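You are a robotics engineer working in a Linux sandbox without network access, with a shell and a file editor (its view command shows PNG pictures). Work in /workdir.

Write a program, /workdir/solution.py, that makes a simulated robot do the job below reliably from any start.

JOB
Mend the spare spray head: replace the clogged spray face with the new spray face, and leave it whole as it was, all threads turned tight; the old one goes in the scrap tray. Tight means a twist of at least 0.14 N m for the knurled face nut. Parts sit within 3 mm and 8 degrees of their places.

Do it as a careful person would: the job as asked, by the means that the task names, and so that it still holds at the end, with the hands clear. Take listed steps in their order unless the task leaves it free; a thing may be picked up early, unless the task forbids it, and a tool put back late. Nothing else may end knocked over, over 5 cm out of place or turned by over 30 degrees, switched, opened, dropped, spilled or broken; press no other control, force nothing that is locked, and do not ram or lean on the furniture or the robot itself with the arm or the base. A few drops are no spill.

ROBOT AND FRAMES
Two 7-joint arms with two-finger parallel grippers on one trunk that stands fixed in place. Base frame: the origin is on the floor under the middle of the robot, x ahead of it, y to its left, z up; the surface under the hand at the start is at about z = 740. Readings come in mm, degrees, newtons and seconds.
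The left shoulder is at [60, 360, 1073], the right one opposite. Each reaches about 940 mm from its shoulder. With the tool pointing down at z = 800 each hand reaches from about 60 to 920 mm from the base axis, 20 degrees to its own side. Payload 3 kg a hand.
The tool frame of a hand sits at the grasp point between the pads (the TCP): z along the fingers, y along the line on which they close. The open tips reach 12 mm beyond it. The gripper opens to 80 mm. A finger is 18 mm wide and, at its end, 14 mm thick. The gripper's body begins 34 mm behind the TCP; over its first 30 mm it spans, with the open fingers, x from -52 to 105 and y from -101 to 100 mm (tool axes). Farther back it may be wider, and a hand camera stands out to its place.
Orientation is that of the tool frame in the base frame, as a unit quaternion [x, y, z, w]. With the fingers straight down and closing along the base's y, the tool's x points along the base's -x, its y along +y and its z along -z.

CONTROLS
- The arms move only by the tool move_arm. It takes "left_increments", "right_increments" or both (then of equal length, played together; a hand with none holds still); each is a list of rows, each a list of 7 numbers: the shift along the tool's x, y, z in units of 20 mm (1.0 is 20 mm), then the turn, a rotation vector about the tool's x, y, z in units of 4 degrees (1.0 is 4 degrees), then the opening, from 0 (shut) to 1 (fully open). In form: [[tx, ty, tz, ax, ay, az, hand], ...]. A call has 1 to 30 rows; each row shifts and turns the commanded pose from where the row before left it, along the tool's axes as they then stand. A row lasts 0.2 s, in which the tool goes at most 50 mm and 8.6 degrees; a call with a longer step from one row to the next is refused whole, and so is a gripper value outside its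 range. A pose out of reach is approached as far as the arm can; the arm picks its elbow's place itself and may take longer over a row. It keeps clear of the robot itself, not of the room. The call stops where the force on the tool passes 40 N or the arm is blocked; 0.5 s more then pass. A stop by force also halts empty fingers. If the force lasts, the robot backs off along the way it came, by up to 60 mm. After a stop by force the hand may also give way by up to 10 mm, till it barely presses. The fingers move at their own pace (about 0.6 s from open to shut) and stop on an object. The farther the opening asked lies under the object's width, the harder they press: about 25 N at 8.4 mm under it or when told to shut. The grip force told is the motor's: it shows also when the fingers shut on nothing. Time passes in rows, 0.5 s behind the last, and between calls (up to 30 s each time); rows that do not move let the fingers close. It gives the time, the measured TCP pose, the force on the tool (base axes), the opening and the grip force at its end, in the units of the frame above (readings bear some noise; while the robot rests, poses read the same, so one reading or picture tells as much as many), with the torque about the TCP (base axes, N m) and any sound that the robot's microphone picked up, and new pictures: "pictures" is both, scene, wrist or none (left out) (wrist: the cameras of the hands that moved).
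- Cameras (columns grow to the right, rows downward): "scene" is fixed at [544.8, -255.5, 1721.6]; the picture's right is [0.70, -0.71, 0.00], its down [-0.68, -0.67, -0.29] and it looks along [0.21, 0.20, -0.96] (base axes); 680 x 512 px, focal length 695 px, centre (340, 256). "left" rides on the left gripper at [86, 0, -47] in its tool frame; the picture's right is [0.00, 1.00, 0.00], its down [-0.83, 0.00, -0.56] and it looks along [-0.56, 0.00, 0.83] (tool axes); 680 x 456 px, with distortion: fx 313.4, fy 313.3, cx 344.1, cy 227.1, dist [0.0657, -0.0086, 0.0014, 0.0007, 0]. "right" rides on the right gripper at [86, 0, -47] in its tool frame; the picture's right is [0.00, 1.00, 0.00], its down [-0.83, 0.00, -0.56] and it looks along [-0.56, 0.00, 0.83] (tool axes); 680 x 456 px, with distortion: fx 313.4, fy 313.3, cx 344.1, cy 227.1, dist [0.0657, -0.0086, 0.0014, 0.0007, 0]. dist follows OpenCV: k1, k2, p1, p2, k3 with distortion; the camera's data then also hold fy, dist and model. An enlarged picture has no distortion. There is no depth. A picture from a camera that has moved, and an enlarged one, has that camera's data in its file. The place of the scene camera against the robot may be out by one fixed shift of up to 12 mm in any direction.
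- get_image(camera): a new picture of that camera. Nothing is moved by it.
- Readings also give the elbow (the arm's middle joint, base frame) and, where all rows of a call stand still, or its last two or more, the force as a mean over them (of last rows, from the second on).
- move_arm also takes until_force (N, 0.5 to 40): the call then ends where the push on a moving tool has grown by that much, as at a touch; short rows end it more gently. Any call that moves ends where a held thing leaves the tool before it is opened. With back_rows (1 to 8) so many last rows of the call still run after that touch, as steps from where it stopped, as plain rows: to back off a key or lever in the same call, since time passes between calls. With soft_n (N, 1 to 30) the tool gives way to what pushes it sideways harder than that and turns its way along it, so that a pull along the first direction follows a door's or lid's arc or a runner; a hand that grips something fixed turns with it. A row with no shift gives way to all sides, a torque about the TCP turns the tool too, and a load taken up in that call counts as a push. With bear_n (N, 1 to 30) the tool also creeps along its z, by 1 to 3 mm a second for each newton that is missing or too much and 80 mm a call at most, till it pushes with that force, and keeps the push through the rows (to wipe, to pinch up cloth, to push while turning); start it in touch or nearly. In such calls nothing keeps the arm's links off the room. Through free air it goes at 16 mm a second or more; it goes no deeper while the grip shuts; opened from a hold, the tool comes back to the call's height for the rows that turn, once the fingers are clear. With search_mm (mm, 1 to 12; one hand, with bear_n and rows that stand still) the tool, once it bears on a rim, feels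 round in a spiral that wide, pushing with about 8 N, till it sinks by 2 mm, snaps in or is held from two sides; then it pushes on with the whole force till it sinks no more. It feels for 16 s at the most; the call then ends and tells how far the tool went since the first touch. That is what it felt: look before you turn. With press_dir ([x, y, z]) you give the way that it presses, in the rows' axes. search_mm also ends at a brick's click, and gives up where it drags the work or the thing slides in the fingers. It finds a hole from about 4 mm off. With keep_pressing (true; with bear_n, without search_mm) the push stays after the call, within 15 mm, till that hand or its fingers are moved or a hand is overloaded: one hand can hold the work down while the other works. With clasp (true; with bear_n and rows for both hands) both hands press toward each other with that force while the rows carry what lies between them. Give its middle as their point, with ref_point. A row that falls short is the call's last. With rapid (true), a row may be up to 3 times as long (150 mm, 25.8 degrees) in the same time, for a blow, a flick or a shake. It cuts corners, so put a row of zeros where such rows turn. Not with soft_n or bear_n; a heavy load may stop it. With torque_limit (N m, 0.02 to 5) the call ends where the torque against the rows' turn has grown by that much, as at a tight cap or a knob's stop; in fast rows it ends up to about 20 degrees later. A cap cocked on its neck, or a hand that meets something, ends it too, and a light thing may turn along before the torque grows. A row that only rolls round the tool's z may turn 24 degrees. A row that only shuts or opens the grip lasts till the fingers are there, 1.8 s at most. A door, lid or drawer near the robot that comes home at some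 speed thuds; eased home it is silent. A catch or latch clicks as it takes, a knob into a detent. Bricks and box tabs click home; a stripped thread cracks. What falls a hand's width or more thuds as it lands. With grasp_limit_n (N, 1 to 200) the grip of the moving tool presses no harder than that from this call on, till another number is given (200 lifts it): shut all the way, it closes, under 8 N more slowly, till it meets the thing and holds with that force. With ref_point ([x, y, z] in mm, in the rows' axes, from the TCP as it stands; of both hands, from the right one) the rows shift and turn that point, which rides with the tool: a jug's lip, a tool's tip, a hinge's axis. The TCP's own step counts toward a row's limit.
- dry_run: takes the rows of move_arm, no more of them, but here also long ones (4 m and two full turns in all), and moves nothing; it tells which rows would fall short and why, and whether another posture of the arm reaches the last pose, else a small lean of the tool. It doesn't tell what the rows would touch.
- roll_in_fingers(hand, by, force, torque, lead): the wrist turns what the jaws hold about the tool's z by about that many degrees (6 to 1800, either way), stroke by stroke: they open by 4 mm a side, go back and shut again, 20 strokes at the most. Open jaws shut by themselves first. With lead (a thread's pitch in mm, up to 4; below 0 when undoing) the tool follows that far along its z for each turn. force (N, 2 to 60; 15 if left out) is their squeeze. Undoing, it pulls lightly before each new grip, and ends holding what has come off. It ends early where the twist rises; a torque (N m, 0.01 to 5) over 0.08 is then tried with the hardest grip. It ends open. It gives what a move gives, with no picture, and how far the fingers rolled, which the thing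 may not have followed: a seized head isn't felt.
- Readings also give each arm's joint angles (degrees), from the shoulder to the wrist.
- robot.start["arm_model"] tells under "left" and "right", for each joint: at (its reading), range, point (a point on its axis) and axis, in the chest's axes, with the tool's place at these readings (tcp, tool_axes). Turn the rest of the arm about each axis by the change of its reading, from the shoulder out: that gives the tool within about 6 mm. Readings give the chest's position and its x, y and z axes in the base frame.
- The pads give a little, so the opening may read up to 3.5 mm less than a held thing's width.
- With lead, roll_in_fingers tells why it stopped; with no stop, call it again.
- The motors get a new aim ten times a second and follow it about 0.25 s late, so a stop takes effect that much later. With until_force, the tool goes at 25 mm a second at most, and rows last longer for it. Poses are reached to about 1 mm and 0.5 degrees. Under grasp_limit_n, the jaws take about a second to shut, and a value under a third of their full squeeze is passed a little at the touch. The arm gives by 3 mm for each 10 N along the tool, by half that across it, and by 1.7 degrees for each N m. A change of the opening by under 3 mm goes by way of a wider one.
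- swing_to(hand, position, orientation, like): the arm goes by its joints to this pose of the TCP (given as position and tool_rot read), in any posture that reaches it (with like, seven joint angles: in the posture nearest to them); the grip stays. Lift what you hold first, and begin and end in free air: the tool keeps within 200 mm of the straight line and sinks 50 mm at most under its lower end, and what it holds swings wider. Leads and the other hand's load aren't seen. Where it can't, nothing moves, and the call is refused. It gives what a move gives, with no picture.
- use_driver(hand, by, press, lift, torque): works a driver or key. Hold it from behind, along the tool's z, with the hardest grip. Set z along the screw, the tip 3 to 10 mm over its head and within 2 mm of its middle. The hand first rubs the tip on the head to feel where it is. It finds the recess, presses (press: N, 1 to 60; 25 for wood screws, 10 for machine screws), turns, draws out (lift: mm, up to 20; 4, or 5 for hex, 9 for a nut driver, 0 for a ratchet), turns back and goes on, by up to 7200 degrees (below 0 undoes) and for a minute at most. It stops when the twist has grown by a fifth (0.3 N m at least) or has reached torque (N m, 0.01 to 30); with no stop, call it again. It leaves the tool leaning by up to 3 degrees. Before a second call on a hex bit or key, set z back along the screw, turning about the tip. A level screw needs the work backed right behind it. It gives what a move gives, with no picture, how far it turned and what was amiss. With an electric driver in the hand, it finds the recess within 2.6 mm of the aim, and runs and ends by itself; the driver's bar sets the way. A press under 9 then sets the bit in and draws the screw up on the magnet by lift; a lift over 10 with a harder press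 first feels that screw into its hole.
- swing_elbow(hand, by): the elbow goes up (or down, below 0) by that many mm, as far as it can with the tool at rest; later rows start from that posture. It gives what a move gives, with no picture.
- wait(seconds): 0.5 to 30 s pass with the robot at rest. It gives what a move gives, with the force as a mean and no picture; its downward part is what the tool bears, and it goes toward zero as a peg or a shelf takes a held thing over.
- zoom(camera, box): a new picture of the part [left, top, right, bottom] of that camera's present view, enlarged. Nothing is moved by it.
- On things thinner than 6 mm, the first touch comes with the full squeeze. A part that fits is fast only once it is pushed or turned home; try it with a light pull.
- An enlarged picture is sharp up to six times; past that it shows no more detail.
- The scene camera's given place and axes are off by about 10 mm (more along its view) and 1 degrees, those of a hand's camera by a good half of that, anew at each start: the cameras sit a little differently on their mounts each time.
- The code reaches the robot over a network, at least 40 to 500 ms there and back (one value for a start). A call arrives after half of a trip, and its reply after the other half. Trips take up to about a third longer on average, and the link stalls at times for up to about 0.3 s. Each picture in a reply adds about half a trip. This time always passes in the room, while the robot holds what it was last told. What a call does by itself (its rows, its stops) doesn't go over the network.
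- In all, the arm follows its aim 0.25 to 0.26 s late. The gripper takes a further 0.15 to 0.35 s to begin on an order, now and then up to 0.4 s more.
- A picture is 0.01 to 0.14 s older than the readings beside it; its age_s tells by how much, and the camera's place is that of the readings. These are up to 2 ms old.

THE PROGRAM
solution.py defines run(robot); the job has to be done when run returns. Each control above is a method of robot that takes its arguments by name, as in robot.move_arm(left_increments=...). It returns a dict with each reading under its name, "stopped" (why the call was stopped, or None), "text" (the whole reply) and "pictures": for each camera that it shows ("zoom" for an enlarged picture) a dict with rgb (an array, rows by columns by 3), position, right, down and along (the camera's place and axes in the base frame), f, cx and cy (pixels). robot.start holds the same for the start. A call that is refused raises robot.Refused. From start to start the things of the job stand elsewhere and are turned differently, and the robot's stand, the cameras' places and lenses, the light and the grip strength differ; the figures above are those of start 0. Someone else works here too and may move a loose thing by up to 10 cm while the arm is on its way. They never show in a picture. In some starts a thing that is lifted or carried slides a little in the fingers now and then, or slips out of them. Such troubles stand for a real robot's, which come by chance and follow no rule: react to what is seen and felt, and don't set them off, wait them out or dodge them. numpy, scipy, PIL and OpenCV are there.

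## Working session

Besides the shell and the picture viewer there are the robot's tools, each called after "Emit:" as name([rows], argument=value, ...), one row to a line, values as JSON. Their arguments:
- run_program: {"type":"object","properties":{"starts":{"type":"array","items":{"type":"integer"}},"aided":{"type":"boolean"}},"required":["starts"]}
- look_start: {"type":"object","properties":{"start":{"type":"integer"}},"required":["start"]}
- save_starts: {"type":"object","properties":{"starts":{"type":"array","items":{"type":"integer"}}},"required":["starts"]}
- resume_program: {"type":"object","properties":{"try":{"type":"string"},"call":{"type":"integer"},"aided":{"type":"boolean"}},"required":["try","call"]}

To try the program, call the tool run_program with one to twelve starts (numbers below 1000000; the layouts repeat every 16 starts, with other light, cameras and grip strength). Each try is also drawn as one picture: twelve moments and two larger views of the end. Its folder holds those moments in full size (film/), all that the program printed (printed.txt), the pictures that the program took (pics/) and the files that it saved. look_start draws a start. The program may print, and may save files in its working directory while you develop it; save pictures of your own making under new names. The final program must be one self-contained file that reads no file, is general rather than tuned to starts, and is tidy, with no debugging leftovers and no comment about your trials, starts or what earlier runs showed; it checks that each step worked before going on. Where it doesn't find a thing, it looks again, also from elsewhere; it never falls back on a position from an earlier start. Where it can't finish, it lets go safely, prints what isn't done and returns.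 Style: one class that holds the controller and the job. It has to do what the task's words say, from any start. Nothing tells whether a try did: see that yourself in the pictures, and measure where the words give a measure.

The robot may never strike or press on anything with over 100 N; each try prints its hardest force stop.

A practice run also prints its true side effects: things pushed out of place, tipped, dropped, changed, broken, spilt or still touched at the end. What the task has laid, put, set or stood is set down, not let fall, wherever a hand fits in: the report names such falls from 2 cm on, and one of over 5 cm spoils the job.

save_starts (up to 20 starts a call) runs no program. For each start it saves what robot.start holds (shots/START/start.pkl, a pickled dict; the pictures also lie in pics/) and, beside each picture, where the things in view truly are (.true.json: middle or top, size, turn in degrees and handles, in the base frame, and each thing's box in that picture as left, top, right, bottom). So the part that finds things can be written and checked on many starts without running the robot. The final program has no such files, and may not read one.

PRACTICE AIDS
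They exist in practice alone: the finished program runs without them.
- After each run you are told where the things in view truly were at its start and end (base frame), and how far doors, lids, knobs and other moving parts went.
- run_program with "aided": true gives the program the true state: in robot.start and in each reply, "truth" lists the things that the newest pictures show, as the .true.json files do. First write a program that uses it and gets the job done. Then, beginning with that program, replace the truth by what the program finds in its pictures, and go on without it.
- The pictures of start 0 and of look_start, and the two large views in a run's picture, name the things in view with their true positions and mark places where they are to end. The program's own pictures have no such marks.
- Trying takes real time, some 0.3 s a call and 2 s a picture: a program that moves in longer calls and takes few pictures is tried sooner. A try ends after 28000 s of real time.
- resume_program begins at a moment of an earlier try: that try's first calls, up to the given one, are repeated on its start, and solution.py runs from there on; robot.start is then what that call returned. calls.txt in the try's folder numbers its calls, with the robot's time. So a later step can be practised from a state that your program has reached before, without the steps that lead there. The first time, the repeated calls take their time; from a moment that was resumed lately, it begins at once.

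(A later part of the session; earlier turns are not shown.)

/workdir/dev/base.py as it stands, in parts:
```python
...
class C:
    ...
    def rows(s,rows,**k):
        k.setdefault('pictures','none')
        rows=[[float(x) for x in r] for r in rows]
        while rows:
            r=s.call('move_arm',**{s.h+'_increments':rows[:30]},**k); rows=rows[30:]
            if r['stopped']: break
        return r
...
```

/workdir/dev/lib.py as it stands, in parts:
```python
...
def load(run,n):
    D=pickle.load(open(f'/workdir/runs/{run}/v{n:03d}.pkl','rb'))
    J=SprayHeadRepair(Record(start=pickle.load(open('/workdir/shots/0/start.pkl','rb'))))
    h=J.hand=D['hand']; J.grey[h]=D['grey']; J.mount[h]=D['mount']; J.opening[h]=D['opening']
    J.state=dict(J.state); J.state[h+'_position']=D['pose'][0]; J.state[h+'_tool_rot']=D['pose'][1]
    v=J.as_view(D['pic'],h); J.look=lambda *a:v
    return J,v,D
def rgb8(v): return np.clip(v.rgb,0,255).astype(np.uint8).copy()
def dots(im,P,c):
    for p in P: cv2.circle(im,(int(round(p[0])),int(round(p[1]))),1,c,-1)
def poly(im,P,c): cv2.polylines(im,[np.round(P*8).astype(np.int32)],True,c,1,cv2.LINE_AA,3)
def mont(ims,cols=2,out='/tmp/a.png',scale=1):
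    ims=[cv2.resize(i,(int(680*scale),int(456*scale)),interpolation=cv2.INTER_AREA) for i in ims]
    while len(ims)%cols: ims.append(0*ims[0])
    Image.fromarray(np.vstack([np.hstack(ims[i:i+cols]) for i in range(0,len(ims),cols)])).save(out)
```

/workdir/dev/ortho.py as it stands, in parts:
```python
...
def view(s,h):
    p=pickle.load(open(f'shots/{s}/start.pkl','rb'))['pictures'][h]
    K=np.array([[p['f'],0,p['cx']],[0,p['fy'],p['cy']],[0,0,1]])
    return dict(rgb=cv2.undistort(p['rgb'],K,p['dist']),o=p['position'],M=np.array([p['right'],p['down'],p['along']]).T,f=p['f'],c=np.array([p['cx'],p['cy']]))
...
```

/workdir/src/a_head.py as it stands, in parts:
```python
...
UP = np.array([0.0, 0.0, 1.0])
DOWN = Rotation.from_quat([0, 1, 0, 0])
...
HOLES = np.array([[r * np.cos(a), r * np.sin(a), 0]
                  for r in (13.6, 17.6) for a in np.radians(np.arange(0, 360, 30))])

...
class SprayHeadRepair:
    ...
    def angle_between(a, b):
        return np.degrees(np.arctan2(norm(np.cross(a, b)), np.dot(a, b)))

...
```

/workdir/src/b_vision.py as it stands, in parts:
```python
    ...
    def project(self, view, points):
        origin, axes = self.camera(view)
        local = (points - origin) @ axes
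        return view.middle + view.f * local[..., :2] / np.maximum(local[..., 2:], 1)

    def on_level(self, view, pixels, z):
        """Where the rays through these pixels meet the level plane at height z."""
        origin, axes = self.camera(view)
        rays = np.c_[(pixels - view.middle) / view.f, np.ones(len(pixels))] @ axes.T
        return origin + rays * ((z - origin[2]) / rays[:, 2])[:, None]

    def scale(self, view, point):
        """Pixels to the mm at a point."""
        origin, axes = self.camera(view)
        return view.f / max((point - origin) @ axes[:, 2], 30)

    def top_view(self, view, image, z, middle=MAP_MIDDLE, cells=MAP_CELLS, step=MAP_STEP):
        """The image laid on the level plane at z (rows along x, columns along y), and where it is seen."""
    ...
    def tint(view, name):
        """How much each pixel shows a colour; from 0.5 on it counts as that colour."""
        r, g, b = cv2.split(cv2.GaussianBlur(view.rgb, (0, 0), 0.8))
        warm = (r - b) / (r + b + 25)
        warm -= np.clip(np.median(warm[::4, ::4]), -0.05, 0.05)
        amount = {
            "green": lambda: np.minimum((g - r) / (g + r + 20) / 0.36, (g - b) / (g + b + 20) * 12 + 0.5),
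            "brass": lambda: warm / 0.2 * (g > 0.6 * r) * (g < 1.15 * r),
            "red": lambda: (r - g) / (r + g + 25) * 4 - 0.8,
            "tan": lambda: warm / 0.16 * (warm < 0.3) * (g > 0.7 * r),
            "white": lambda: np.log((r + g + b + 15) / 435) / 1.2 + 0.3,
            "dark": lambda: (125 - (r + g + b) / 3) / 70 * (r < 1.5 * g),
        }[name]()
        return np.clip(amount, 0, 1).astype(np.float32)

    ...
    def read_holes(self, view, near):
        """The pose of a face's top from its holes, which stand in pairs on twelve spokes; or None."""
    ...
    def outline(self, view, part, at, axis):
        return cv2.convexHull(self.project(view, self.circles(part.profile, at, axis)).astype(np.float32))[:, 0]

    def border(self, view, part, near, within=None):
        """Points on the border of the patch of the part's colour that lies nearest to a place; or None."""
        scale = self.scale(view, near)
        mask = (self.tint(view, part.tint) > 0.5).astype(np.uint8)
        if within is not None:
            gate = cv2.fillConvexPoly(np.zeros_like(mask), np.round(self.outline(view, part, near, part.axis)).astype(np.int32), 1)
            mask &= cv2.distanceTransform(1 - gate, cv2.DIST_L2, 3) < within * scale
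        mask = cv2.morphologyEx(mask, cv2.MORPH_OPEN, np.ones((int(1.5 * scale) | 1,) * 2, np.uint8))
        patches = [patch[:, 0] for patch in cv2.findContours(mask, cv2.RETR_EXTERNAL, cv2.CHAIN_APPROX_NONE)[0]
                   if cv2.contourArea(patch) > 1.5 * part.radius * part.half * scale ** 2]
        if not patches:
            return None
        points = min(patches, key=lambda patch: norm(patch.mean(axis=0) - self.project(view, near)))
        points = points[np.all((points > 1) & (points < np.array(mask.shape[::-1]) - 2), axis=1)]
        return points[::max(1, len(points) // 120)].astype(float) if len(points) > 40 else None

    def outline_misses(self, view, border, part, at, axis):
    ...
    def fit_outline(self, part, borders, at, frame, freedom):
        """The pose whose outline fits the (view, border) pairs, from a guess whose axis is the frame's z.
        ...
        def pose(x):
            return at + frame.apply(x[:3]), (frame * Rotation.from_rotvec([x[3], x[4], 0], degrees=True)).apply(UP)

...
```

```bash
cd /workdir && cat > /tmp/t4.py <<'E'
exec(open('/workdir/dev/lib.py').read())
sets=[]
for run,ns,head in (('010_start1',(5,6,7,8),[610,-49]),('010_start1',(9,10,11,12),[610,-49]),('010_start12',(5,6,7,8),[805,-52]),('010_start12',(9,10,11,12),[805,-52]),('010_start5',(5,6,7,8),[675,56]),('010_start5',(9,10,11,12),[675,56]),('010_start0',(5,6,7,8),[683,-65])):
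    faces=[]; H=np.r_[head,830.]
    for n in ns:
        J,v,D=load(run,n); h=D['hand']; J.mount[h]=np.zeros(6); f=J.read_holes(v,H); faces.append(f)
    sets.append((J,h,H,faces))
def misses(S,x,g,full=False):
    J,h,H,faces=S
    J.mount[h], rows = x[:6], []
    for face in faces:
        phase = x[8] + np.pi / 6 * round((face.pose[5] - x[8]) / (np.pi / 6))
        P=HOLES*np.r_[[g[0]/13.6]*12,[g[1]/17.6]*12][:,None]
        holes = (np.r_[x[6:8], g[2]]+Rotation.from_rotvec([0,0,phase]).apply(P))[face.index]
        px=J.project(face.view, holes); px=face.view.middle+(px-face.view.middle)*(1+g[3]*1e-2)+g[4:6]
        rows.append((px - face.pixels) / J.scale(face.view, H))
    if full: return rows
    return np.r_[np.concatenate(rows).ravel(), 0.1 * x[:6] / [6, 6, 6, 0.6, 0.6, 0.6]]
g0=np.array([13.6,17.6,830,0,0,0])
for free in ([],[0,1],[0,1,2],[0,1,2,3],[0,1,2,4,5]):
    def G(y):
        g=g0.copy(); g[free]=y[:len(free)]; return g
    def f(y):
        X=y[len(free):].reshape(-1,9); return np.concatenate([misses(S,x,G(y)) for S,x in zip(sets,X)])
    y0=np.r_[g0[free],np.concatenate([np.r_[np.zeros(6),S[2][:2],S[3][0].pose[5]] for S in sets])]
    y=least_squares(f,y0,x_scale='jac').x
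    print(free,G(y).round(3).tolist(),np.std(f(y)))
    for S,x in zip(sets,y[len(free):].reshape(-1,9)): print('   ',S[1][0],x[:6],x[6:8]-S[2][:2],[r.mean(axis=0).round(2).tolist() for r in misses(S,x,G(y),True)])
E
python3 /tmp/t4.py
```

```text
[] [13.6, 17.6, 830.0, 0.0, 0.0, 0.0] 0.09012637146018401
    l [-2.97  6.26  6.87  0.47  0.14 -0.19] [0.19 0.28] [[-0.06, 0.01], [0.08, -0.01], [-0.08, -0.02], [0.05, 0.03]]
    r [-4.9   0.06 -0.33  0.03  0.18 -0.33] [ 1.24 -0.16] [[-0.03, 0.02], [0.07, -0.01], [-0.07, -0.01], [0.04, 0.02]]
    l [-0.64  3.75 -7.66  0.04  0.13  0.91] [-0.36  0.26] [[-0.05, 0.02], [0.05, -0.01], [-0.06, -0.01], [0.04, 0.01]]
    r [0.46 5.   1.37 0.34 0.59 0.76] [0.66 0.  ] [[-0.03, 0.03], [0.06, -0.02], [-0.06, -0.02], [0.03, 0.02]]
    r [ 0.33 -3.2  -5.28 -0.18 -0.78  0.44] [-0.55  1.07] [[-0.03, 0.02], [0.06, -0.01], [-0.06, -0.01], [0.03, 0.02]]
    l [-0.69 -1.62 -3.01  0.38 -0.7   0.16] [-0.39  0.29] [[-0.02, 0.0], [0.03, -0.01], [-0.03, -0.0], [0.02, 0.01]]
    l [-0.09 -6.38 17.25 -0.38  0.01  0.62] [ 0.34 -0.42] [[-0.02, 0.01], [0.04, -0.01], [-0.04, -0.01], [0.02, 0.01]]
[0, 1] [13.469, 17.475, 830.0, 0.0, 0.0, 0.0] 0.04650798562439752
    l [-2.97  6.49  7.08  0.55  0.14 -0.19] [0.2  0.33] [[-0.02, 0.01], [0.03, -0.01], [-0.02, -0.01], [0.02, 0.01]]
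    r [-4.89  0.21 -0.13  0.07  0.18 -0.33] [ 1.23 -0.13] [[-0.0, 0.0], [0.01, -0.0], [-0.02, -0.0], [0.01, 0.01]]
    l [-0.62  4.01 -7.42  0.12  0.13  0.91] [-0.36  0.31] [[-0.0, 0.0], [0.0, -0.0], [-0.01, -0.0], [0.01, 0.0]]
    r [0.49 5.13 1.56 0.38 0.58 0.76] [0.67 0.02] [[-0.0, 0.01], [0.01, -0.01], [-0.01, -0.01], [-0.0, 0.01]]
    r [ 0.33 -3.05 -5.06 -0.15 -0.78  0.45] [-0.55  1.1 ] [[0.0, 0.0], [0.0, -0.0], [-0.01, -0.0], [0.0, 0.01]]
    l [-0.68 -1.39 -2.81  0.45 -0.7   0.16] [-0.39  0.32] [[0.02, -0.01], [-0.03, 0.01], [0.03, 0.0], [-0.02, -0.01]]
    l [-0.08 -6.14 17.42 -0.3   0.01  0.62] [ 0.34 -0.38] [[0.01, -0.0], [-0.02, 0.0], [0.02, 0.0], [-0.01, -0.01]]
[0, 1, 2] [13.477, 17.486, 829.41, 0.0, 0.0, 0.0] 0.04575327662607269
    l [-2.96  6.14  7.56  0.55  0.13 -0.19] [0.2  0.32] [[-0.02, 0.01], [0.03, -0.01], [-0.03, -0.01], [0.02, 0.02]]
    r [-4.89 -0.14  0.34  0.06  0.18 -0.33] [ 1.23 -0.13] [[-0.01, 0.0], [0.02, -0.0], [-0.02, -0.0], [0.01, 0.01]]
    l [-0.85  3.58 -7.22  0.09  0.21  0.92] [-0.16  0.22] [[0.0, -0.0], [-0.01, -0.0], [0.0, 0.0], [-0.0, 0.0]]
    r [0.41 4.62 1.83 0.3  0.61 0.74] [0.76 0.06] [[0.0, 0.01], [0.0, -0.01], [0.0, -0.0], [-0.0, 0.01]]
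    r [ 0.25 -3.47 -4.72 -0.18 -0.75  0.46] [-0.55  1.1 ] [[0.0, 0.0], [0.0, -0.0], [-0.0, -0.0], [0.0, 0.01]]
    l [-0.67 -1.74 -2.34  0.44 -0.7   0.15] [-0.39  0.32] [[0.01, -0.0], [-0.02, 0.01], [0.02, 0.0], [-0.01, -0.01]]
    l [-0.08 -6.48 17.9  -0.3   0.01  0.63] [ 0.33 -0.38] [[0.01, -0.0], [-0.01, 0.0], [0.01, 0.0], [-0.01, -0.01]]
[0, 1, 2, 3] [13.479, 17.488, 829.413, 0.067, 0.0, 0.0] 0.045737327803085266
    l [-2.96  6.15  7.42  0.55  0.13 -0.19] [0.2  0.32] [[-0.02, 0.01], [0.03, -0.01], [-0.03, -0.01], [0.02, 0.02]]
    r [-4.89 -0.14  0.21  0.06  0.18 -0.33] [ 1.23 -0.13] [[-0.01, 0.0], [0.01, -0.0], [-0.02, -0.0], [0.01, 0.01]]
    l [-0.85  3.59 -7.36  0.09  0.21  0.91] [-0.16  0.22] [[0.0, -0.0], [-0.01, -0.0], [0.0, 0.0], [-0.0, 0.0]]
    r [0.41 4.62 1.69 0.3  0.61 0.74] [0.76 0.06] [[0.0, 0.01], [0.0, -0.0], [0.0, -0.0], [-0.0, 0.01]]
    r [ 0.25 -3.47 -4.86 -0.18 -0.75  0.46] [-0.55  1.1 ] [[0.0, 0.0], [0.0, -0.0], [-0.0, -0.0], [0.0, 0.01]]
    l [-0.67 -1.74 -2.48  0.44 -0.7   0.15] [-0.39  0.32] [[0.01, -0.0], [-0.02, 0.01], [0.02, 0.0], [-0.02, -0.01]]
    l [-0.08 -6.49 17.77 -0.3   0.01  0.63] [ 0.34 -0.39] [[0.01, -0.0], [-0.01, 0.0], [0.01, 0.0], [-0.01, -0.01]]
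[0, 1, 2, 4, 5] [13.482, 17.493, 829.506, 0.0, 0.839, -3.099] 0.04467841391201979
    l [-2.83  5.73  7.5   0.57  0.14 -0.19] [0.2  0.32] [[-0.02, 0.01], [0.03, -0.01], [-0.03, -0.01], [0.02, 0.01]]
    r [-4.75 -0.62  0.28  0.07  0.18 -0.33] [ 1.23 -0.13] [[-0.01, -0.0], [0.01, -0.0], [-0.02, -0.0], [0.01, 0.0]]
    l [-0.65  3.05 -7.26  0.09  0.2   0.91] [-0.19  0.23] [[0.01, -0.0], [-0.0, 0.0], [0.0, 0.0], [-0.0, -0.0]]
    r [0.57 4.17 1.79 0.32 0.61 0.74] [0.75 0.06] [[0.0, 0.0], [0.0, -0.0], [0.0, -0.0], [-0.0, 0.01]]
    r [ 0.42 -3.98 -4.76 -0.18 -0.76  0.46] [-0.56  1.1 ] [[0.0, -0.0], [-0.0, -0.0], [-0.0, 0.0], [0.0, 0.0]]
    l [-0.52 -2.23 -2.4   0.45 -0.7   0.16] [-0.39  0.32] [[0.02, -0.01], [-0.03, 0.01], [0.02, 0.01], [-0.02, -0.01]]
    l [ 0.04 -6.84 17.85 -0.27  0.02  0.63] [ 0.34 -0.38] [[0.01, -0.0], [-0.01, 0.0], [0.01, 0.0], [-0.01, -0.01]]
```

```bash
cd /workdir && python3 - <<'E'
p='/workdir/src/a_head.py'; s=open(p).read()
s=s.replace("(13.6, 17.6)","(13.5, 17.5)")
open(p,'w').write(s)
import pickle,json
S=pickle.load(open('shots/0/start.pkl','rb'))
print(list(S))
for h in ('left','right'):
    print(h)
    m=S['arm_model'][h]
    for k,v in m.items():
        if isinstance(v,list) and isinstance(v[0],dict):
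            for j in v: print('  ',j)
        else: print(k,v)
E
cat dev/mock.py; grep -n "heard" runs/010_start1/printed.txt | cut -c1-300
```

```text
['stopped', 'text', 'time', 'left_position', 'left_tool_rot', 'left_contact_force', 'left_torque', 'left_opening', 'left_grasp_force', 'left_joint angles', 'left_elbow', 'right_position', 'right_tool_rot', 'right_contact_force', 'right_torque', 'right_opening', 'right_grasp_force', 'right_joint angles', 'right_elbow', 'chest position', 'chest axes', 'pictures', 'arm_model']
left
at [19.37, 6.19, 4.63, 112.6, -0.57, 61.22, 24.27]
range [[-164.0, 164.0], [-99.0, 99.0], [-164.0, 164.0], [6.0, 174.0], [-164.0, 164.0], [-33.0, 179.0], [-209.0, 119.0]]
point [[60.0, 360.0, 0.0], [60.0, 360.0, 0.0], [92.1, 348.7, 314.2], [167.0, 315.3, 305.3], [510.5, 161.5, 192.8], [510.5, 161.5, 192.8], [590.7, 125.3, 85.8]]
axis [[0.0, 0.0, -1.0], [0.3317, 0.9434, 0.0], [-0.1017, 0.0358, -0.9942], [0.4064, 0.9137, -0.0087], [-0.7992, 0.36, 0.4813], [0.4107, 0.9118, 0.0], [-0.0001, 0.0001, 1.0]]
slides [False, False, False, False, False, False, False]
tcp [590.7, 125.3, -14.2]
tool_axes [[-1.0, -0.0003, -0.0001], [-0.0003, 1.0, -0.0001], [0.0001, -0.0001, -1.0]]
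right
at [-2.87, -11.02, -0.01, 132.2, -0.01, 58.82, -2.9]
range [[-164.0, 164.0], [-99.0, 99.0], [-164.0, 164.0], [6.0, 174.0], [-164.0, 164.0], [-33.0, 179.0], [-209.0, 119.0]]
point [[60.0, -360.0, 0.0], [60.0, -360.0, 0.0], [-0.3, -357.0, 310.2], [80.5, -361.0, 325.9], [451.3, -379.7, 197.7], [451.3, -379.7, 197.7], [539.2, -384.1, 90.7]]
axis [[0.0, 0.0, 1.0], [0.0501, 0.9987, 0.0], [-0.1909, 0.0096, 0.9816], [0.0503, 0.9987, 0.0], [0.8545, -0.043, -0.5177], [0.0503, 0.9987, -0.0001], [-0.0001, -0.0001, -1.0]]
slides [False, False, False, False, False, False, False]
tcp [539.2, -384.2, -9.3]
tool_axes [[-1.0, -0.0004, 0.0001], [-0.0004, 1.0, -0.0001], [-0.0001, -0.0001, -1.0]]
import pickle,json,glob,sys,time,traceback,numpy as np
exec(''.join(open(f'src/{n}.py').read() for n in 'a_head b_vision c_motion d_look e_job'.split()))
np.set_printoptions(precision=0,suppress=True)
def truth(s):
    T={}
    for f in glob.glob(f'shots/{s}/pics/*.true.json'):
        for t in json.load(open(f))['things']: T[t['name']]=t
    return T
class Rob:
    class Refused(Exception): pass
    def __init__(s,n):
        s.start=pickle.load(open(f'shots/{n}/start.pkl','rb')); s.st=dict(s.start); s.t=0; s.job=None; s.worst=100
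    def move_arm(s,pictures=None,until_force=None,torque_limit=None,**k):
        h=s.job.hand; rows=k[h+'_increments']; st=s.st=dict(s.st); st['stopped']=None
        p=np.array(st[h+'_position']); R=Rotation.from_quat(st[h+'_tool_rot']); j=list(st[h+'_joint angles'])
        for r in rows:
            r=np.array(r); assert norm(r[:3])*20<=50 and (norm(r[3:6])*4<=8.6 or (abs(r[5])*4<=24.001 and norm(r[3:5])<1e-9)),r
            p=p+R.apply(r[:3]*20); R=R*Rotation.from_rotvec(r[3:6]*4,degrees=True); s.t+=.2
            w=s.job.wrist_angle(h,p,R); j[6]+=(w-j[6]+180)%360-180
            assert -205<j[6]<115,j[6]
            st_=norm(s.job.from_shoulder(h,s.job.wrist_place(h,p,R)))
            if st_>713 and s.worst: s.worst=0; print('  STRETCH',round(st_),p)
        s.t+=.8
        o=rows[-1][6]*80
        if o==0:
            part=min((q for q in s.job.parts if q.at is not None and norm(q.at+q.grip*UP-p)<9),key=lambda q:norm(q.at+q.grip*UP-p),default=None)
            o=2*s.job.load.part.radius-.8 if s.job.load else 2*part.radius-.8 if part else 0
        if torque_limit: st['stopped']='torque'
        st.update({h+'_position':p,h+'_tool_rot':R.as_quat(),h+'_opening':o,h+'_joint angles':j,h+'_mean force':[0,0,0]}); return st
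    def wait(s,seconds): return s.st
class M(SprayHeadRepair):
    def look(s,*a): return s.as_view(s.lens[s.hand],s.hand)
    def read_head(s,near): return near if s.rough is not None else np.r_[s.T['clogged spray face']['centre'][:2],830.]
    def calibrate(s):
        for distance, wrist, aside in ((70, 30, 0), (140, -30, 70), (140, -100, -70), (70, -150, 0)): s.hover(s.head, distance, wrist, aside)
    def read_part(s,part,near): return True
    def measure_load(s): pass
    def press(s,*f,**k): s.heard+='snap'
    def nut_height(s): return 0
    def find_tray(s,v): return s.tray or super().find_tray(v)
    def plan_grasp(s,part,*a):
        t=time.process_time(); g=super().plan_grasp(part,*a); print('  grasp',part.tint,g.hand,g.position,'lean',round(norm(s.lean_and_yaw(g.turn)[0])),'wrist',round(s.wrist_angle(g.hand,g.position,g.turn)),'room',round(g.room),'cpu %.1f'%(time.process_time()-t)); return g
    def set_down(s,put):
        print('  put',s.load.part.tint,s.hand,put.position,'room',round(put.room)); return super().set_down(put)
if __name__=='__main__':
  for n in (map(int,sys.argv[1:]) if sys.argv[1:] else range(16)):
    r=Rob(n); J=r.job=M(r); J.T=truth(n); t=time.process_time(); print('start',n,J.T['clogged spray face']['centre'])
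    try: J.mend()
    except Exception: print(traceback.format_exc()[-900:])
    print('  main',J.main,'sim',round(r.t),'cpu',round(time.process_time()-t))
161:  . t184 n1 r 611.6,-48.4,821.9 e0.0,0.0,30 F-0.5,0.2,0.1 Tz0.0 o59.1 g24.7 j13,108,8 heard: pop spare spr[613, -88, 791]y-86t0
355:  . t318 n10 r 610.7,-48.5,821.9 e0.2,-0.5,30 F-0.6,2.8,-1.7 Tz-0.03 o59.1 g24.7 j8,109,5 heard: snap | stopped in row 10 (right hand): the force on the tool changed by as much as was asked; the commanded pose now lies on the row's line, as far along as  spare spr[613, -89, 791]y-86t0 bumper ri[
```

```bash
cd /workdir && cat > dev/ik.py <<'E'
exec(open('/workdir/dev/lib.py').read())
S=pickle.load(open('/workdir/shots/0/start.pkl','rb'))
def fk(h,q,pts=False):
    m=S['arm_model'][h]; R=Rotation.identity(); t=np.zeros(3); P=[]
    for a,p,d in zip(m['axis'],m['point'],np.array(q)-m['at']):
        P.append(R.apply(p)+t+[0,0,1073]); r=Rotation.from_rotvec(np.array(a)/norm(a)*d,degrees=True); t=t+R.apply(p-r.apply(p)); R=R*r
    out=R.apply(m['tcp'])+t+[0,0,1073], R*Rotation.from_matrix(np.array(m['tool_axes']).T)
    return (*out,np.array(P)) if pts else out
def ik(h,p,R,q0):
    lo,hi=np.array(S['arm_model'][h]['range']).T
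    def f(q):
        a,b=fk(h,q); return np.r_[a-p,(R.inv()*b).as_rotvec(degrees=True)*5,0.01*(q-q0)]
    r=least_squares(f,np.clip(q0,lo+.1,hi-.1),bounds=(lo,hi)); return r.x,norm(r.fun[:6])
if __name__=='__main__':
  for x,z in((430,900),(500,950)):
    for yaw in (90,45,0,-45,-90):
        h='left'; q=np.array(S['arm_model'][h]['at'])
        q,e=ik(h,np.array([x,150,z]),Rotation.from_euler('z',yaw,degrees=True)*DOWN,q)
        for a in range(0,91,10): q,e=ik(h,np.array([x,150-150*a/90,z]),Rotation.from_euler('x',-a,degrees=True)*Rotation.from_euler('z',yaw,degrees=True)*DOWN,q)
        print(x,z,yaw,q.round(),round(e,1),fk(h,q,True)[2][[3,4,6]].round().tolist())
E
python3 dev/ik.py
cat > /tmp/t5.py <<'E'
exec(open('/workdir/dev/lib.py').read())
ims=[]
for run in ('010_start1','010_start5','010_start12'):
  for n in (1,2):
    J,v,D=load(run,n); flat,seen=J.top_view(v,v.rgb,740,np.array([600,0.]),456,3.0); im=np.zeros((456,680,3),np.uint8); im[:,112:112+456]=np.clip(flat*seen[...,None],0,255)[::-1,::-1]
    for x in (200,300,400,500): cv2.line(im,(100,int(228-(x-600)/3)),(580,int(228-(x-600)/3)),(255,255,0),1); cv2.putText(im,str(x),(60,int(228-(x-600)/3)),0,.5,(255,255,0))
    ims.append(im)
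mont(ims,2,scale=0.8)
E
python3 /tmp/t5.py
```

```text
430 900 90 [ 14.  23.  10. 142. 111.  81.  13.] 0.0 [[249.0, 300.0, 1332.0], [410.0, 207.0, 986.0], [430.0, 100.0, 900.0]]
430 900 45 [ 15.  23.   9. 142. 111.  81. -32.] 0.0 [[248.0, 297.0, 1332.0], [410.0, 207.0, 986.0], [430.0, 100.0, 900.0]]
430 900 0 [ 16.  23.   7. 142. 112.  81. -76.] 0.0 [[247.0, 294.0, 1332.0], [409.0, 207.0, 986.0], [430.0, 100.0, 900.0]]
430 900 -45 [  18.   23.    6.  142.  112.   82. -121.] 0.0 [[246.0, 292.0, 1333.0], [409.0, 207.0, 985.0], [430.0, 100.0, 900.0]]
430 900 -90 [  19.   23.    4.  142.  112.   82. -166.] 0.0 [[245.0, 289.0, 1333.0], [409.0, 207.0, 985.0], [430.0, 100.0, 900.0]]
500 950 90 [ 12.  21.   9. 133. 107.  78.  24.] 0.0 [[243.0, 308.0, 1339.0], [465.0, 207.0, 1031.0], [500.0, 100.0, 950.0]]
500 950 45 [ 12.  21.   9. 133. 107.  78. -21.] 0.0 [[243.0, 308.0, 1339.0], [465.0, 207.0, 1031.0], [500.0, 100.0, 950.0]]
500 950 0 [ 12.  21.   9. 133. 107.  78. -66.] 0.0 [[243.0, 308.0, 1339.0], [465.0, 207.0, 1031.0], [500.0, 100.0, 950.0]]
500 950 -45 [  12.   21.    9.  133.  107.   78. -111.] 0.0 [[243.0, 308.0, 1339.0], [465.0, 207.0, 1031.0], [500.0, 100.0, 950.0]]
500 950 -90 [  12.   21.    9.  133.  107.   78. -156.] 0.0 [[243.0, 308.0, 1339.0], [465.0, 207.0, 1031.0], [500.0, 100.0, 950.0]]
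```

View /tmp/a.png

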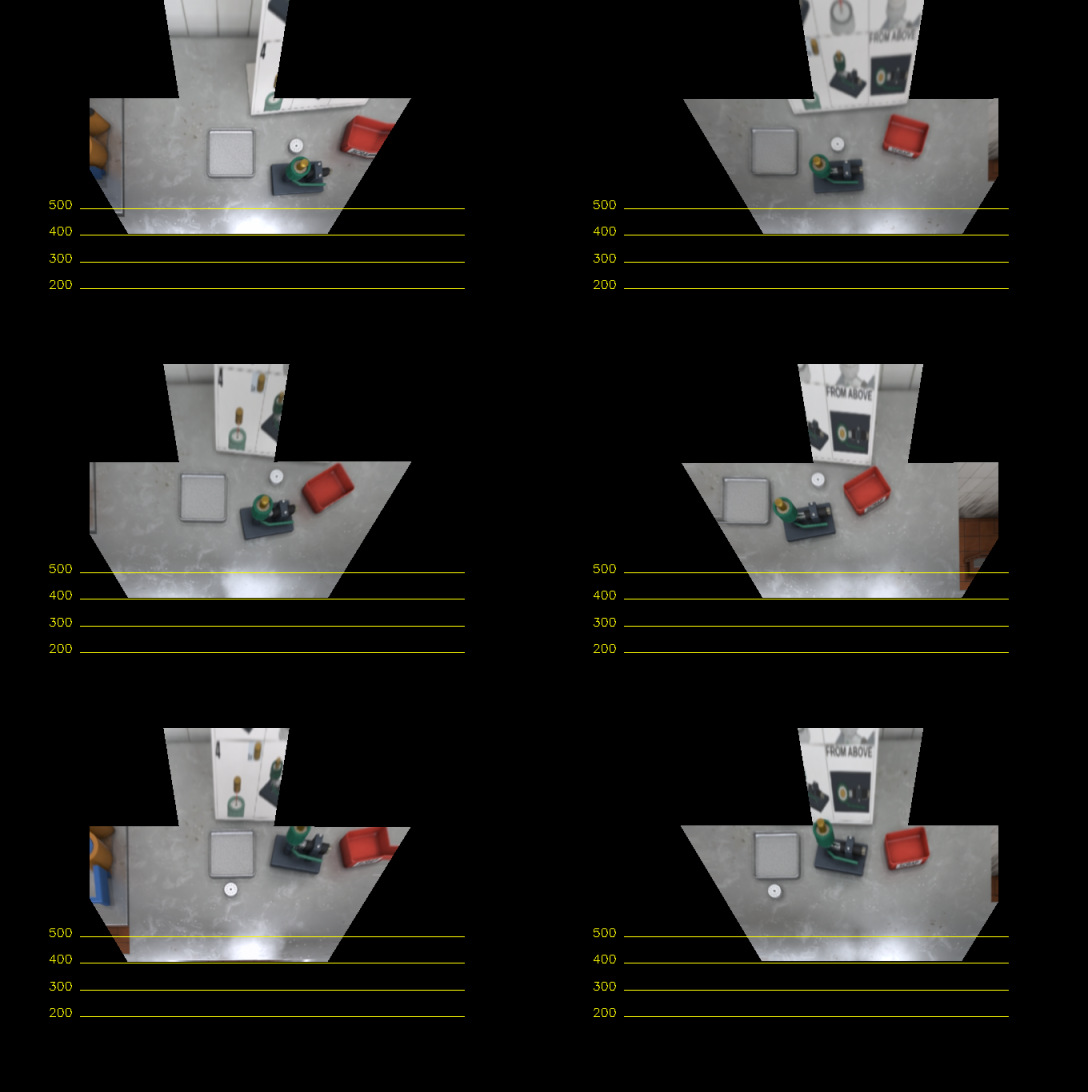

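```bash
cd /workdir && python3 - <<'E'
import pickle
D=pickle.load(open('runs/010_start1/v027.pkl','rb'))
for k,t in D['truth'].items(): print(t)
D=pickle.load(open('runs/010_start1/v024.pkl','rb'))
for k,t in D['truth'].items(): print(t)
E
sed -n 305,330p runs/010_start1/printed.txt | cut -c1-200; cat dev/exp_twist.py
```

```text
{'name': 'spare spray valve', 'centre': [613.0, -89.0, 791.0], 'size': [180.0, 110.0, 102.0], 'yaw': -86.0, 'tilt': 0, 'foot_top_z': [740.0, 842.0]}
{'name': 'new spray face', 'centre': [611.0, -49.0, 824.0], 'size': [48.0, 48.0, 12.0], 'yaw': 170.0, 'tilt': 0, 'foot_top_z': [818.0, 830.0]}
{'name': 'bumper ring', 'centre': [525.0, -246.0, 754.0], 'size': [60.0, 60.0, 28.0], 'yaw': -116.0, 'tilt': 0, 'foot_top_z': [740.0, 768.0]}
{'name': 'knurled face nut', 'centre': [503.0, 81.0, 750.0], 'size': [22.0, 22.0, 21.0], 'yaw': 150.0, 'tilt': 0, 'foot_top_z': [740.0, 761.0]}
{'name': 'clogged spray face', 'centre': [759.0, -334.0, 750.0], 'size': [48.0, 48.0, 12.0], 'yaw': -107.0, 'tilt': 0, 'foot_top_z': [744.0, 756.0]}
{'name': 'scrap', 'top': [752.0, -329.0, 744.0], 'size': [134.0, 104.0], 'yaw': -106.0}
{'name': 'scrap tray', 'centre': [752.0, -329.0, 756.0], 'size': [140.0, 110.0, 32.0], 'yaw': -106.0, 'tilt': 0, 'foot_top_z': [740.0, 772.0]}
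{'name': 'spare parts pan', 'centre': [705.0, 150.0, 747.0], 'size': [170.0, 170.0, 14.0], 'yaw': -90.0, 'tilt': 0, 'foot_top_z': [740.0, 754.0]}
{'name': 'spray head leaflet', 'centre': [963.0, -121.0, 873.0], 'size': [420.0, 193.0, 265.0], 'yaw': -85.0, 'tilt': 0, 'foot_top_z': [740.0, 1005.0]}
{'name': 'spare spray valve', 'centre': [613.0, -89.0, 791.0], 'size': [180.0, 110.0, 102.0], 'yaw': -86.0, 'tilt': 0, 'foot_top_z': [740.0, 842.0]}
{'name': 'new spray face', 'centre': [611.0, -49.0, 824.0], 'size': [48.0, 48.0, 12.0], 'yaw': 170.0, 'tilt': 0, 'foot_top_z': [818.0, 830.0]}
{'name': 'bumper ring', 'centre': [612.0, -48.0, 917.0], 'size': [60.0, 60.0, 28.0], 'yaw': -116.0, 'tilt': 0, 'foot_top_z': [903.0, 931.0]}
{'name': 'knurled face nut', 'centre': [503.0, 81.0, 750.0], 'size': [22.0, 22.0, 21.0], 'yaw': 150.0, 'tilt': 0, 'foot_top_z': [740.0, 761.0]}
{'name': 'clogged spray face', 'centre': [759.0, -334.0, 750.0], 'size': [48.0, 48.0, 12.0], 'yaw': -107.0, 'tilt': 0, 'foot_top_z': [744.0, 756.0]}
{'name': 'scrap', 'top': [752.0, -329.0, 744.0], 'size': [134.0, 104.0], 'yaw': -106.0}
{'name': 'spare parts pan', 'centre': [705.0, 150.0, 747.0], 'size': [170.0, 170.0, 14.0], 'yaw': -90.0, 'tilt': 0, 'foot_top_z': [740.0, 754.0]}
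{'name': 'scrap tray', 'centre': [752.0, -329.0, 756.0], 'size': [140.0, 110.0, 32.0], 'yaw': -106.0, 'tilt': 0, 'foot_top_z': [740.0, 772.0]}
{'name': 'spray head leaflet', 'centre': [963.0, -121.0, 873.0], 'size': [420.0, 193.0, 265.0], 'yaw': -85.0, 'tilt': 0, 'foot_top_z': [740.0, 1005.0]}
Trying again: the bumper ring has left the fingers.
> recover bumper ring
 > locate bumper ring
  > hover [547.1, -199.2, 754.0] 130
   . t296 n2 r 547.8,-199.4,883.9 e-0.3,-0.3,52 F0.4,-0.2,0.7 Tz-0.03 o80.0 g0.0 j13,135,-30  spare spr[613, -89, 791]y-86t0
  > read_part bumper ring [547.1, -199.2, 754.0]
   view 27
   > fit_outline bumper ring [[{hand=right},arr]] [535.6, -233.7, 754.0] R[-180.0, 0.0, 180.0] [20,20,0.05,0.20]
   < fit_outline {at=[525.2, -247.0, 754.0] axis=[0.0, -0.0, 1.0] fit=0.50}  cpu0.2
  < read_part False [547.1, -199.2, 838.4][0.01, 0.0, 1.0] true bumper ri[525, -246, 754]y-116t0 cpu0.2
  view 28
  > likely_places bumper ring [{hand=right}] 2
  < likely_places [[526.0, -246.0, 754.0],[600.0, -124.0, 754.0]]  cpu0.6
  > hover [526.0, -246.0, 754.0] 130
   . t298 n3 r 526.5,-247.0,884.1 e0.2,0.2,47 F0.3,-0.2,-0.2 Tz-0.01 o80.0 g0.1 j11,141,-32  spare spr[613, -89, 791]y-86t0
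  > read_part bumper ring [526.0, -246.0, 754.0]
   view 29
   > fit_outline bumper ring [[{hand=right},arr]] [524.7, -250.1, 754.0] R[-180.0, 0.0, 180.0] [20,20,0.05,0.20]
   < fit_outline {at=[525.7, -246.9, 754.0] axis=[0.0, -0.0, 1.0] fit=0.70}  cpu0.4
  < read_part True [525.7, -246.9, 754.0][0.0, 0.0, 1.0] true bumper ri[525, -246, 754]y-116t0 cpu0.4
> fit_ring bumper ring
 > fetch bumper ring
  > pick_up bumper ring right
   > plan_grasp bumper ring right
   < plan_grasp {hand=right position=[525.7, -246.9, 755.5] room=20}  cpu0.2
   . t300 n3 r 524.5,-246.2,815.8 e0.0,0.0,60 F0.3,0.6,-0.1 Tz-0.01 o80.0 g0.0 j10,141,-40  spare spr[613, -89, 791]y-86t0

def _mend(self):
    self.take_truth(self.state)
    T=self.truth; self.head=np.r_[T['clogged spray face']['centre'][:2],830.]
    self.plate=Record(yaw=T['spare spray valve']['yaw']); self.set_head(self.head)
    self.hand=self.main=self.nearest_hand(self.head)
    o='left' if self.hand=='right' else 'right'
    self.hand=o; self.switch(self.main)
    self.hover(self.head,60,-45); nut=self.nut
    self.reach_round(nut,nut.at+nut.grip*UP,self.attitude(self.head,-45)); self.close_on(nut)
    def regrip():
        self.set_grip(30); self.close_on(nut)
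    def probe(way,limits,angle=36):
        for t in limits:
            self.note('PROBE',way,t); s=self.roll(way*angle,step=3,torque_limit=t)
            if not s: break
            regrip()
    probe(-1,(0.08,0.12,0.16,0.2,0.25))
    self.roll(-30); regrip()
    self.roll(120,step=6,torque_limit=0.08); regrip()
    probe(1,(0.12,0.16,0.2,0.25,0.3,0.4))
    self.grip_nut_anew(-45,0)
    probe(-1,(0.08,0.12,0.16,0.2,0.25,0.3))
    self.roll(-30)
    self.set_grip(30)
    r=self.robot.roll_in_fingers(hand=self.hand,by=200,force=15,torque=0.2,lead=1); self.state=r; self.take_truth(r)
    self.note('RIF',[l for l in r['text'].split('\n') if not l.startswith(('left','right','chest'))],self.tr('nut'))
    self.close_on(nut)
    probe(-1,(0.08,0.12,0.16,0.2,0.25,0.3))
Dev.mend=_mend
```

```bash
cd /workdir && cat > /tmp/t2.py <<'E'
exec(open('/workdir/dev/lib.py').read())
ims=[]
for run,n,at in (('010_start5',54,[675.3, 55.3, 916.3]),('010_start1',27,[525, -246, 754]),('010_start1',26,[521.1, -261.2, 754.0])):
    J,v,D=load(run,n); at=np.array(at)
    ims.append(rgb8(v))
    t=J.tint(v,'green'); ims.append(cv2.applyColorMap((t*255).astype(np.uint8),cv2.COLORMAP_JET)[...,::-1])
mont(ims,2,scale=0.8)
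E
python3 /tmp/t2.py
```

```text
(no output)
```

View /tmp/a.png

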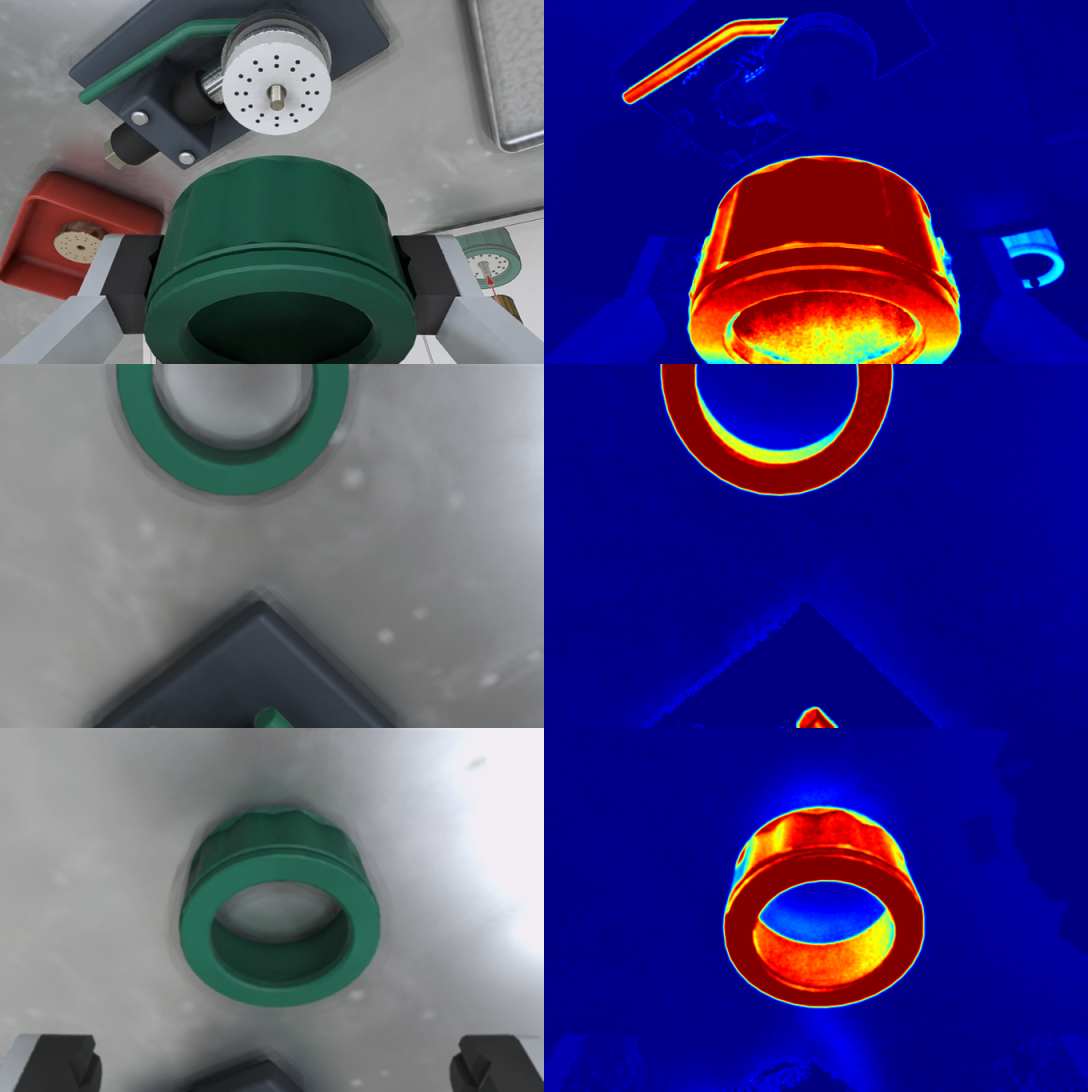

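```bash
cd /workdir && python3 - <<'E'
p='/workdir/src/b_vision.py'; s=open(p).read()
s=s.replace('''        points = min(patches, key=lambda patch: norm(patch.mean(axis=0) - self.project(view, near)))
        points = points[np.all((points > 1) & (points < np.array(mask.shape[::-1]) - 2), axis=1)]
        return points[::max(1, len(points) // 120)].astype(float) if len(points) > 40 else None
''','''        patch = min(patches, key=lambda patch: norm(patch.mean(axis=0) - self.project(view, near)))
        corners = cv2.convexHull(patch)[:, 0]
        corners = np.r_[corners, corners[:1]]
        way = np.r_[0, np.cumsum(norm(np.diff(corners, axis=0), axis=1))]
        points = np.column_stack([np.interp(np.linspace(0, way[-1], 140), way, line) for line in corners.T])
        points = points[np.all((points > 8) & (points < np.array(mask.shape[::-1]) - 9), axis=1)
                        & (norm(points[:, None] - patch, axis=2).min(axis=1) < 2.5 * scale)]
        return points if len(points) > 40 else None
''')
s=s.replace("(g - r) / (g + r + 20) / 0.36","(g - r) / (g + r + 20) / 0.3")
open(p,'w').write(s)
E
cat > dev/reg.py <<'E'
# regression of the outline readers over saved runs
exec(open('/workdir/dev/lib.py').read())
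import re
def cases(run):
    L=open(f'/workdir/runs/{run}/printed.txt').read().split('\n')
    for i,l in enumerate(L):
        m=re.search(r'> read_part (.*) \[(.*)\]',l)
        if m and 'view' in L[i+1]: yield 'table',m[1],np.array(eval(m[2])),int(L[i+1].split()[-1])
        if '> measure_load' in l and 'view' in L[i+1]:
            m=re.search(r'> fit_outline (.*) \[\[.*\]\] (\[.*?\]) R',L[i+2])
            if m: yield 'hand',m[1],np.array(eval(m[2])),int(L[i+1].split()[-1])
ims=[]
for run in sys.argv[1:]:
    for kind,name,near,n in cases(run):
        J,v,D=load(run,n); part=[p for p in J.parts if p.name==name][0]
        if 'face' in name and 'nut' not in name: continue
        T=D['truth'].get(name); c=np.array(T['centre']) if T else near*0
        b=J.border(v,part,near,within=10 if kind=='hand' else None)
        if b is None: print(run,n,kind,name,'no border'); continue
        if kind=='hand': f=J.fit_outline(part,[(v,b)],near,J.pose()[1]*DOWN,[3,.3,3,.5,8])
        else: f=J.fit_outline(part,[(v,b)],J.on_level(v,b.mean(axis=0)[None],740+part.half)[0],Rotation.identity(),[20,20,.05,.2,.2])
        print(run,n,kind,name[:7],'fit %.2f'%f.fit,'n',len(b),'err',(f.at-c).round(1),'vs guess',(f.at-near).round(1),'tilt %.1f'%J.angle_between(f.axis,UP))
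        if f.fit<0.8:
            im=rgb8(v); dots(im,b,(255,0,0)); poly(im,J.outline(v,part,f.at,f.axis),(255,255,0)); ims.append(im)
if ims: mont(ims[:9],3,scale=0.7)
E
python3 dev/reg.py 010_start1 010_start5 010_start12
```

```text
010_start1 22 table bumper  fit 0.96 n 140 err [ 0.6 -0.9 -0. ] vs guess [-0.2 -1.2 -0. ] tilt 0.0
010_start1 24 hand bumper  fit 0.85 n 100 err [ 1.6 -0.3 -1.5] vs guess [ 1.5  0.3 -0.9] tilt 2.5
010_start1 25 table bumper  fit 1.00 n 140 err [ 0.7 -1.2 -0. ] vs guess [ 0.6 -0.6 -0. ] tilt 0.0
010_start1 26 table bumper  fit 0.86 n 140 err [ 0.8 -1.2 -0. ] vs guess [-0.1  0.  -0. ] tilt 0.0
010_start1 27 table bumper  fit 0.96 n 84 err [ 0.4 -0.9 -0. ] vs guess [-21.7 -47.7  -0. ] tilt 0.0
010_start1 29 table bumper  fit 1.00 n 140 err [ 0.5 -0.9 -0. ] vs guess [-0.5 -0.9 -0. ] tilt 0.0
010_start1 30 table bumper  fit 0.95 n 139 err [ 0.5 -0.7 -0. ] vs guess [-0.2  0.2 -0. ] tilt 0.0
010_start1 32 hand bumper  fit 0.82 n 100 err [ 1.8  0.5 -1.5] vs guess [ 1.4  0.5 -1.3] tilt 1.8
010_start1 33 table knurled fit 0.72 n 140 err [ 0.7 -1.3  0.5] vs guess [ 2.8 -0.4  0. ] tilt 0.0
010_start1 34 table knurled fit 0.94 n 140 err [ 0.9 -0.9  0.5] vs guess [3. 0. 0.] tilt 0.0
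010_start1 35 table knurled fit 0.74 n 140 err [ 0.3 -1.3  0.5] vs guess [-0.6 -0.4  0. ] tilt 0.0
010_start1 37 hand knurled fit 0.82 n 140 err [ 1.9 -0.2  1.1] vs guess [ 1.5 -0.4  1. ] tilt 2.1
010_start5 24 table bumper  fit 1.00 n 140 err [-0.   0.4 -0. ] vs guess [-0.7  0.1 -0. ] tilt 0.0
010_start5 26 hand bumper  fit 0.86 n 95 err [ 0.2  0.1 -0.4] vs guess [0.1 0.  0. ] tilt 1.6
010_start5 27 table bumper  fit 1.00 n 140 err [ 0.3  0.3 -0. ] vs guess [-0.2 -0.  -0. ] tilt 0.0
010_start5 28 table bumper  fit 0.99 n 140 err [ 0.3  0.7 -0. ] vs guess [-0.1  0.5 -0. ] tilt 0.0
010_start5 30 hand bumper  fit 0.80 n 96 err [ 0.   0.  -0.7] vs guess [ 0.   0.  -0.4] tilt 1.5
010_start5 31 table bumper  fit 1.00 n 140 err [ 0.1 -0.2 -0. ] vs guess [ 0.3 -0.1 -0. ] tilt 0.0
010_start5 32 table bumper  fit 1.00 n 140 err [-0.2  0.1 -0. ] vs guess [-0.4  0.3 -0. ] tilt 0.0
010_start5 34 hand bumper  fit 1.00 n 96 err [ 0.2  0.3 -0.2] vs guess [ 0.1 -0.2 -0.3] tilt 1.4
010_start5 35 table bumper  fit 1.00 n 140 err [ 0.4 -0.5 -0. ] vs guess [ 0.1 -0.2 -0. ] tilt 0.0
010_start5 36 table bumper  fit 0.99 n 140 err [ 0.3 -0.3 -0. ] vs guess [-0.1  0.3 -0. ] tilt 0.0
010_start5 38 hand bumper  fit 0.76 n 96 err [-0.2  0.   0. ] vs guess [ 0.3 -0.3  0. ] tilt 1.6
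010_start5 39 table bumper  fit 1.00 n 140 err [ 0.3 -0.2 -0. ] vs guess [ 0.3 -0.1 -0. ] tilt 0.0
010_start5 40 table bumper  fit 1.00 n 140 err [ 0.3  0.  -0. ] vs guess [-0.1  0.2 -0. ] tilt 0.0
010_start5 42 hand bumper  fit 0.99 n 97 err [-0.1 -0.  -0. ] vs guess [ 0.4 -0.  -0. ] tilt 1.0
010_start5 43 table bumper  fit 1.00 n 140 err [-0.2 -0.6 -0. ] vs guess [-0.1 -0.4 -0. ] tilt 0.0
010_start5 44 table bumper  fit 1.00 n 140 err [-0.2 -0.5 -0. ] vs guess [-0.1  0.  -0. ] tilt 0.0
010_start5 46 hand bumper  fit 0.82 n 97 err [ 0.2 -0.6 -0.3] vs guess [ 0.3 -0.2 -0.4] tilt 1.9
010_start5 47 table bumper  fit 1.00 n 140 err [-0.2  0.1 -0. ] vs guess [ 0.1 -0.4 -0. ] tilt 0.0
010_start5 48 table bumper  fit 0.99 n 140 err [-0.3  0.1 -0. ] vs guess [-0.2  0.1 -0. ] tilt 0.0
010_start5 50 hand bumper  fit 1.00 n 97 err [ 0.3 -0.5 -0.4] vs guess [-0.2 -0.   0. ] tilt 1.3
010_start5 51 table bumper  fit 1.00 n 140 err [-0.1 -0.3 -0. ] vs guess [-0.2 -0.1 -0. ] tilt 0.0
010_start5 52 table bumper  fit 1.00 n 140 err [-0.1  0.1 -0. ] vs guess [ 0.   0.4 -0. ] tilt 0.0
010_start5 54 hand bumper  fit 0.79 n 98 err [-0.4  0.4 -0.1] vs guess [ 0.3  0.1 -0.4] tilt 1.9
010_start12 25 table bumper  fit 0.98 n 140 err [ 1.1  0.2 -0. ] vs guess [ 0.1 -1.6 -0. ] tilt 0.0
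010_start12 27 hand bumper  fit 0.89 n 108 err [ 1.8  0.4 -0.6] vs guess [ 0.7 -0.2 -0.2] tilt 2.6
010_start12 28 table knurled fit 1.00 n 140 err [1.2 0.3 0.5] vs guess [ 1.8 -0.   0. ] tilt 0.0
010_start12 30 hand knurled fit 0.85 n 140 err [0.6 0.3 0.2] vs guess [ 0.9 -0.1  0. ] tilt 5.6
```

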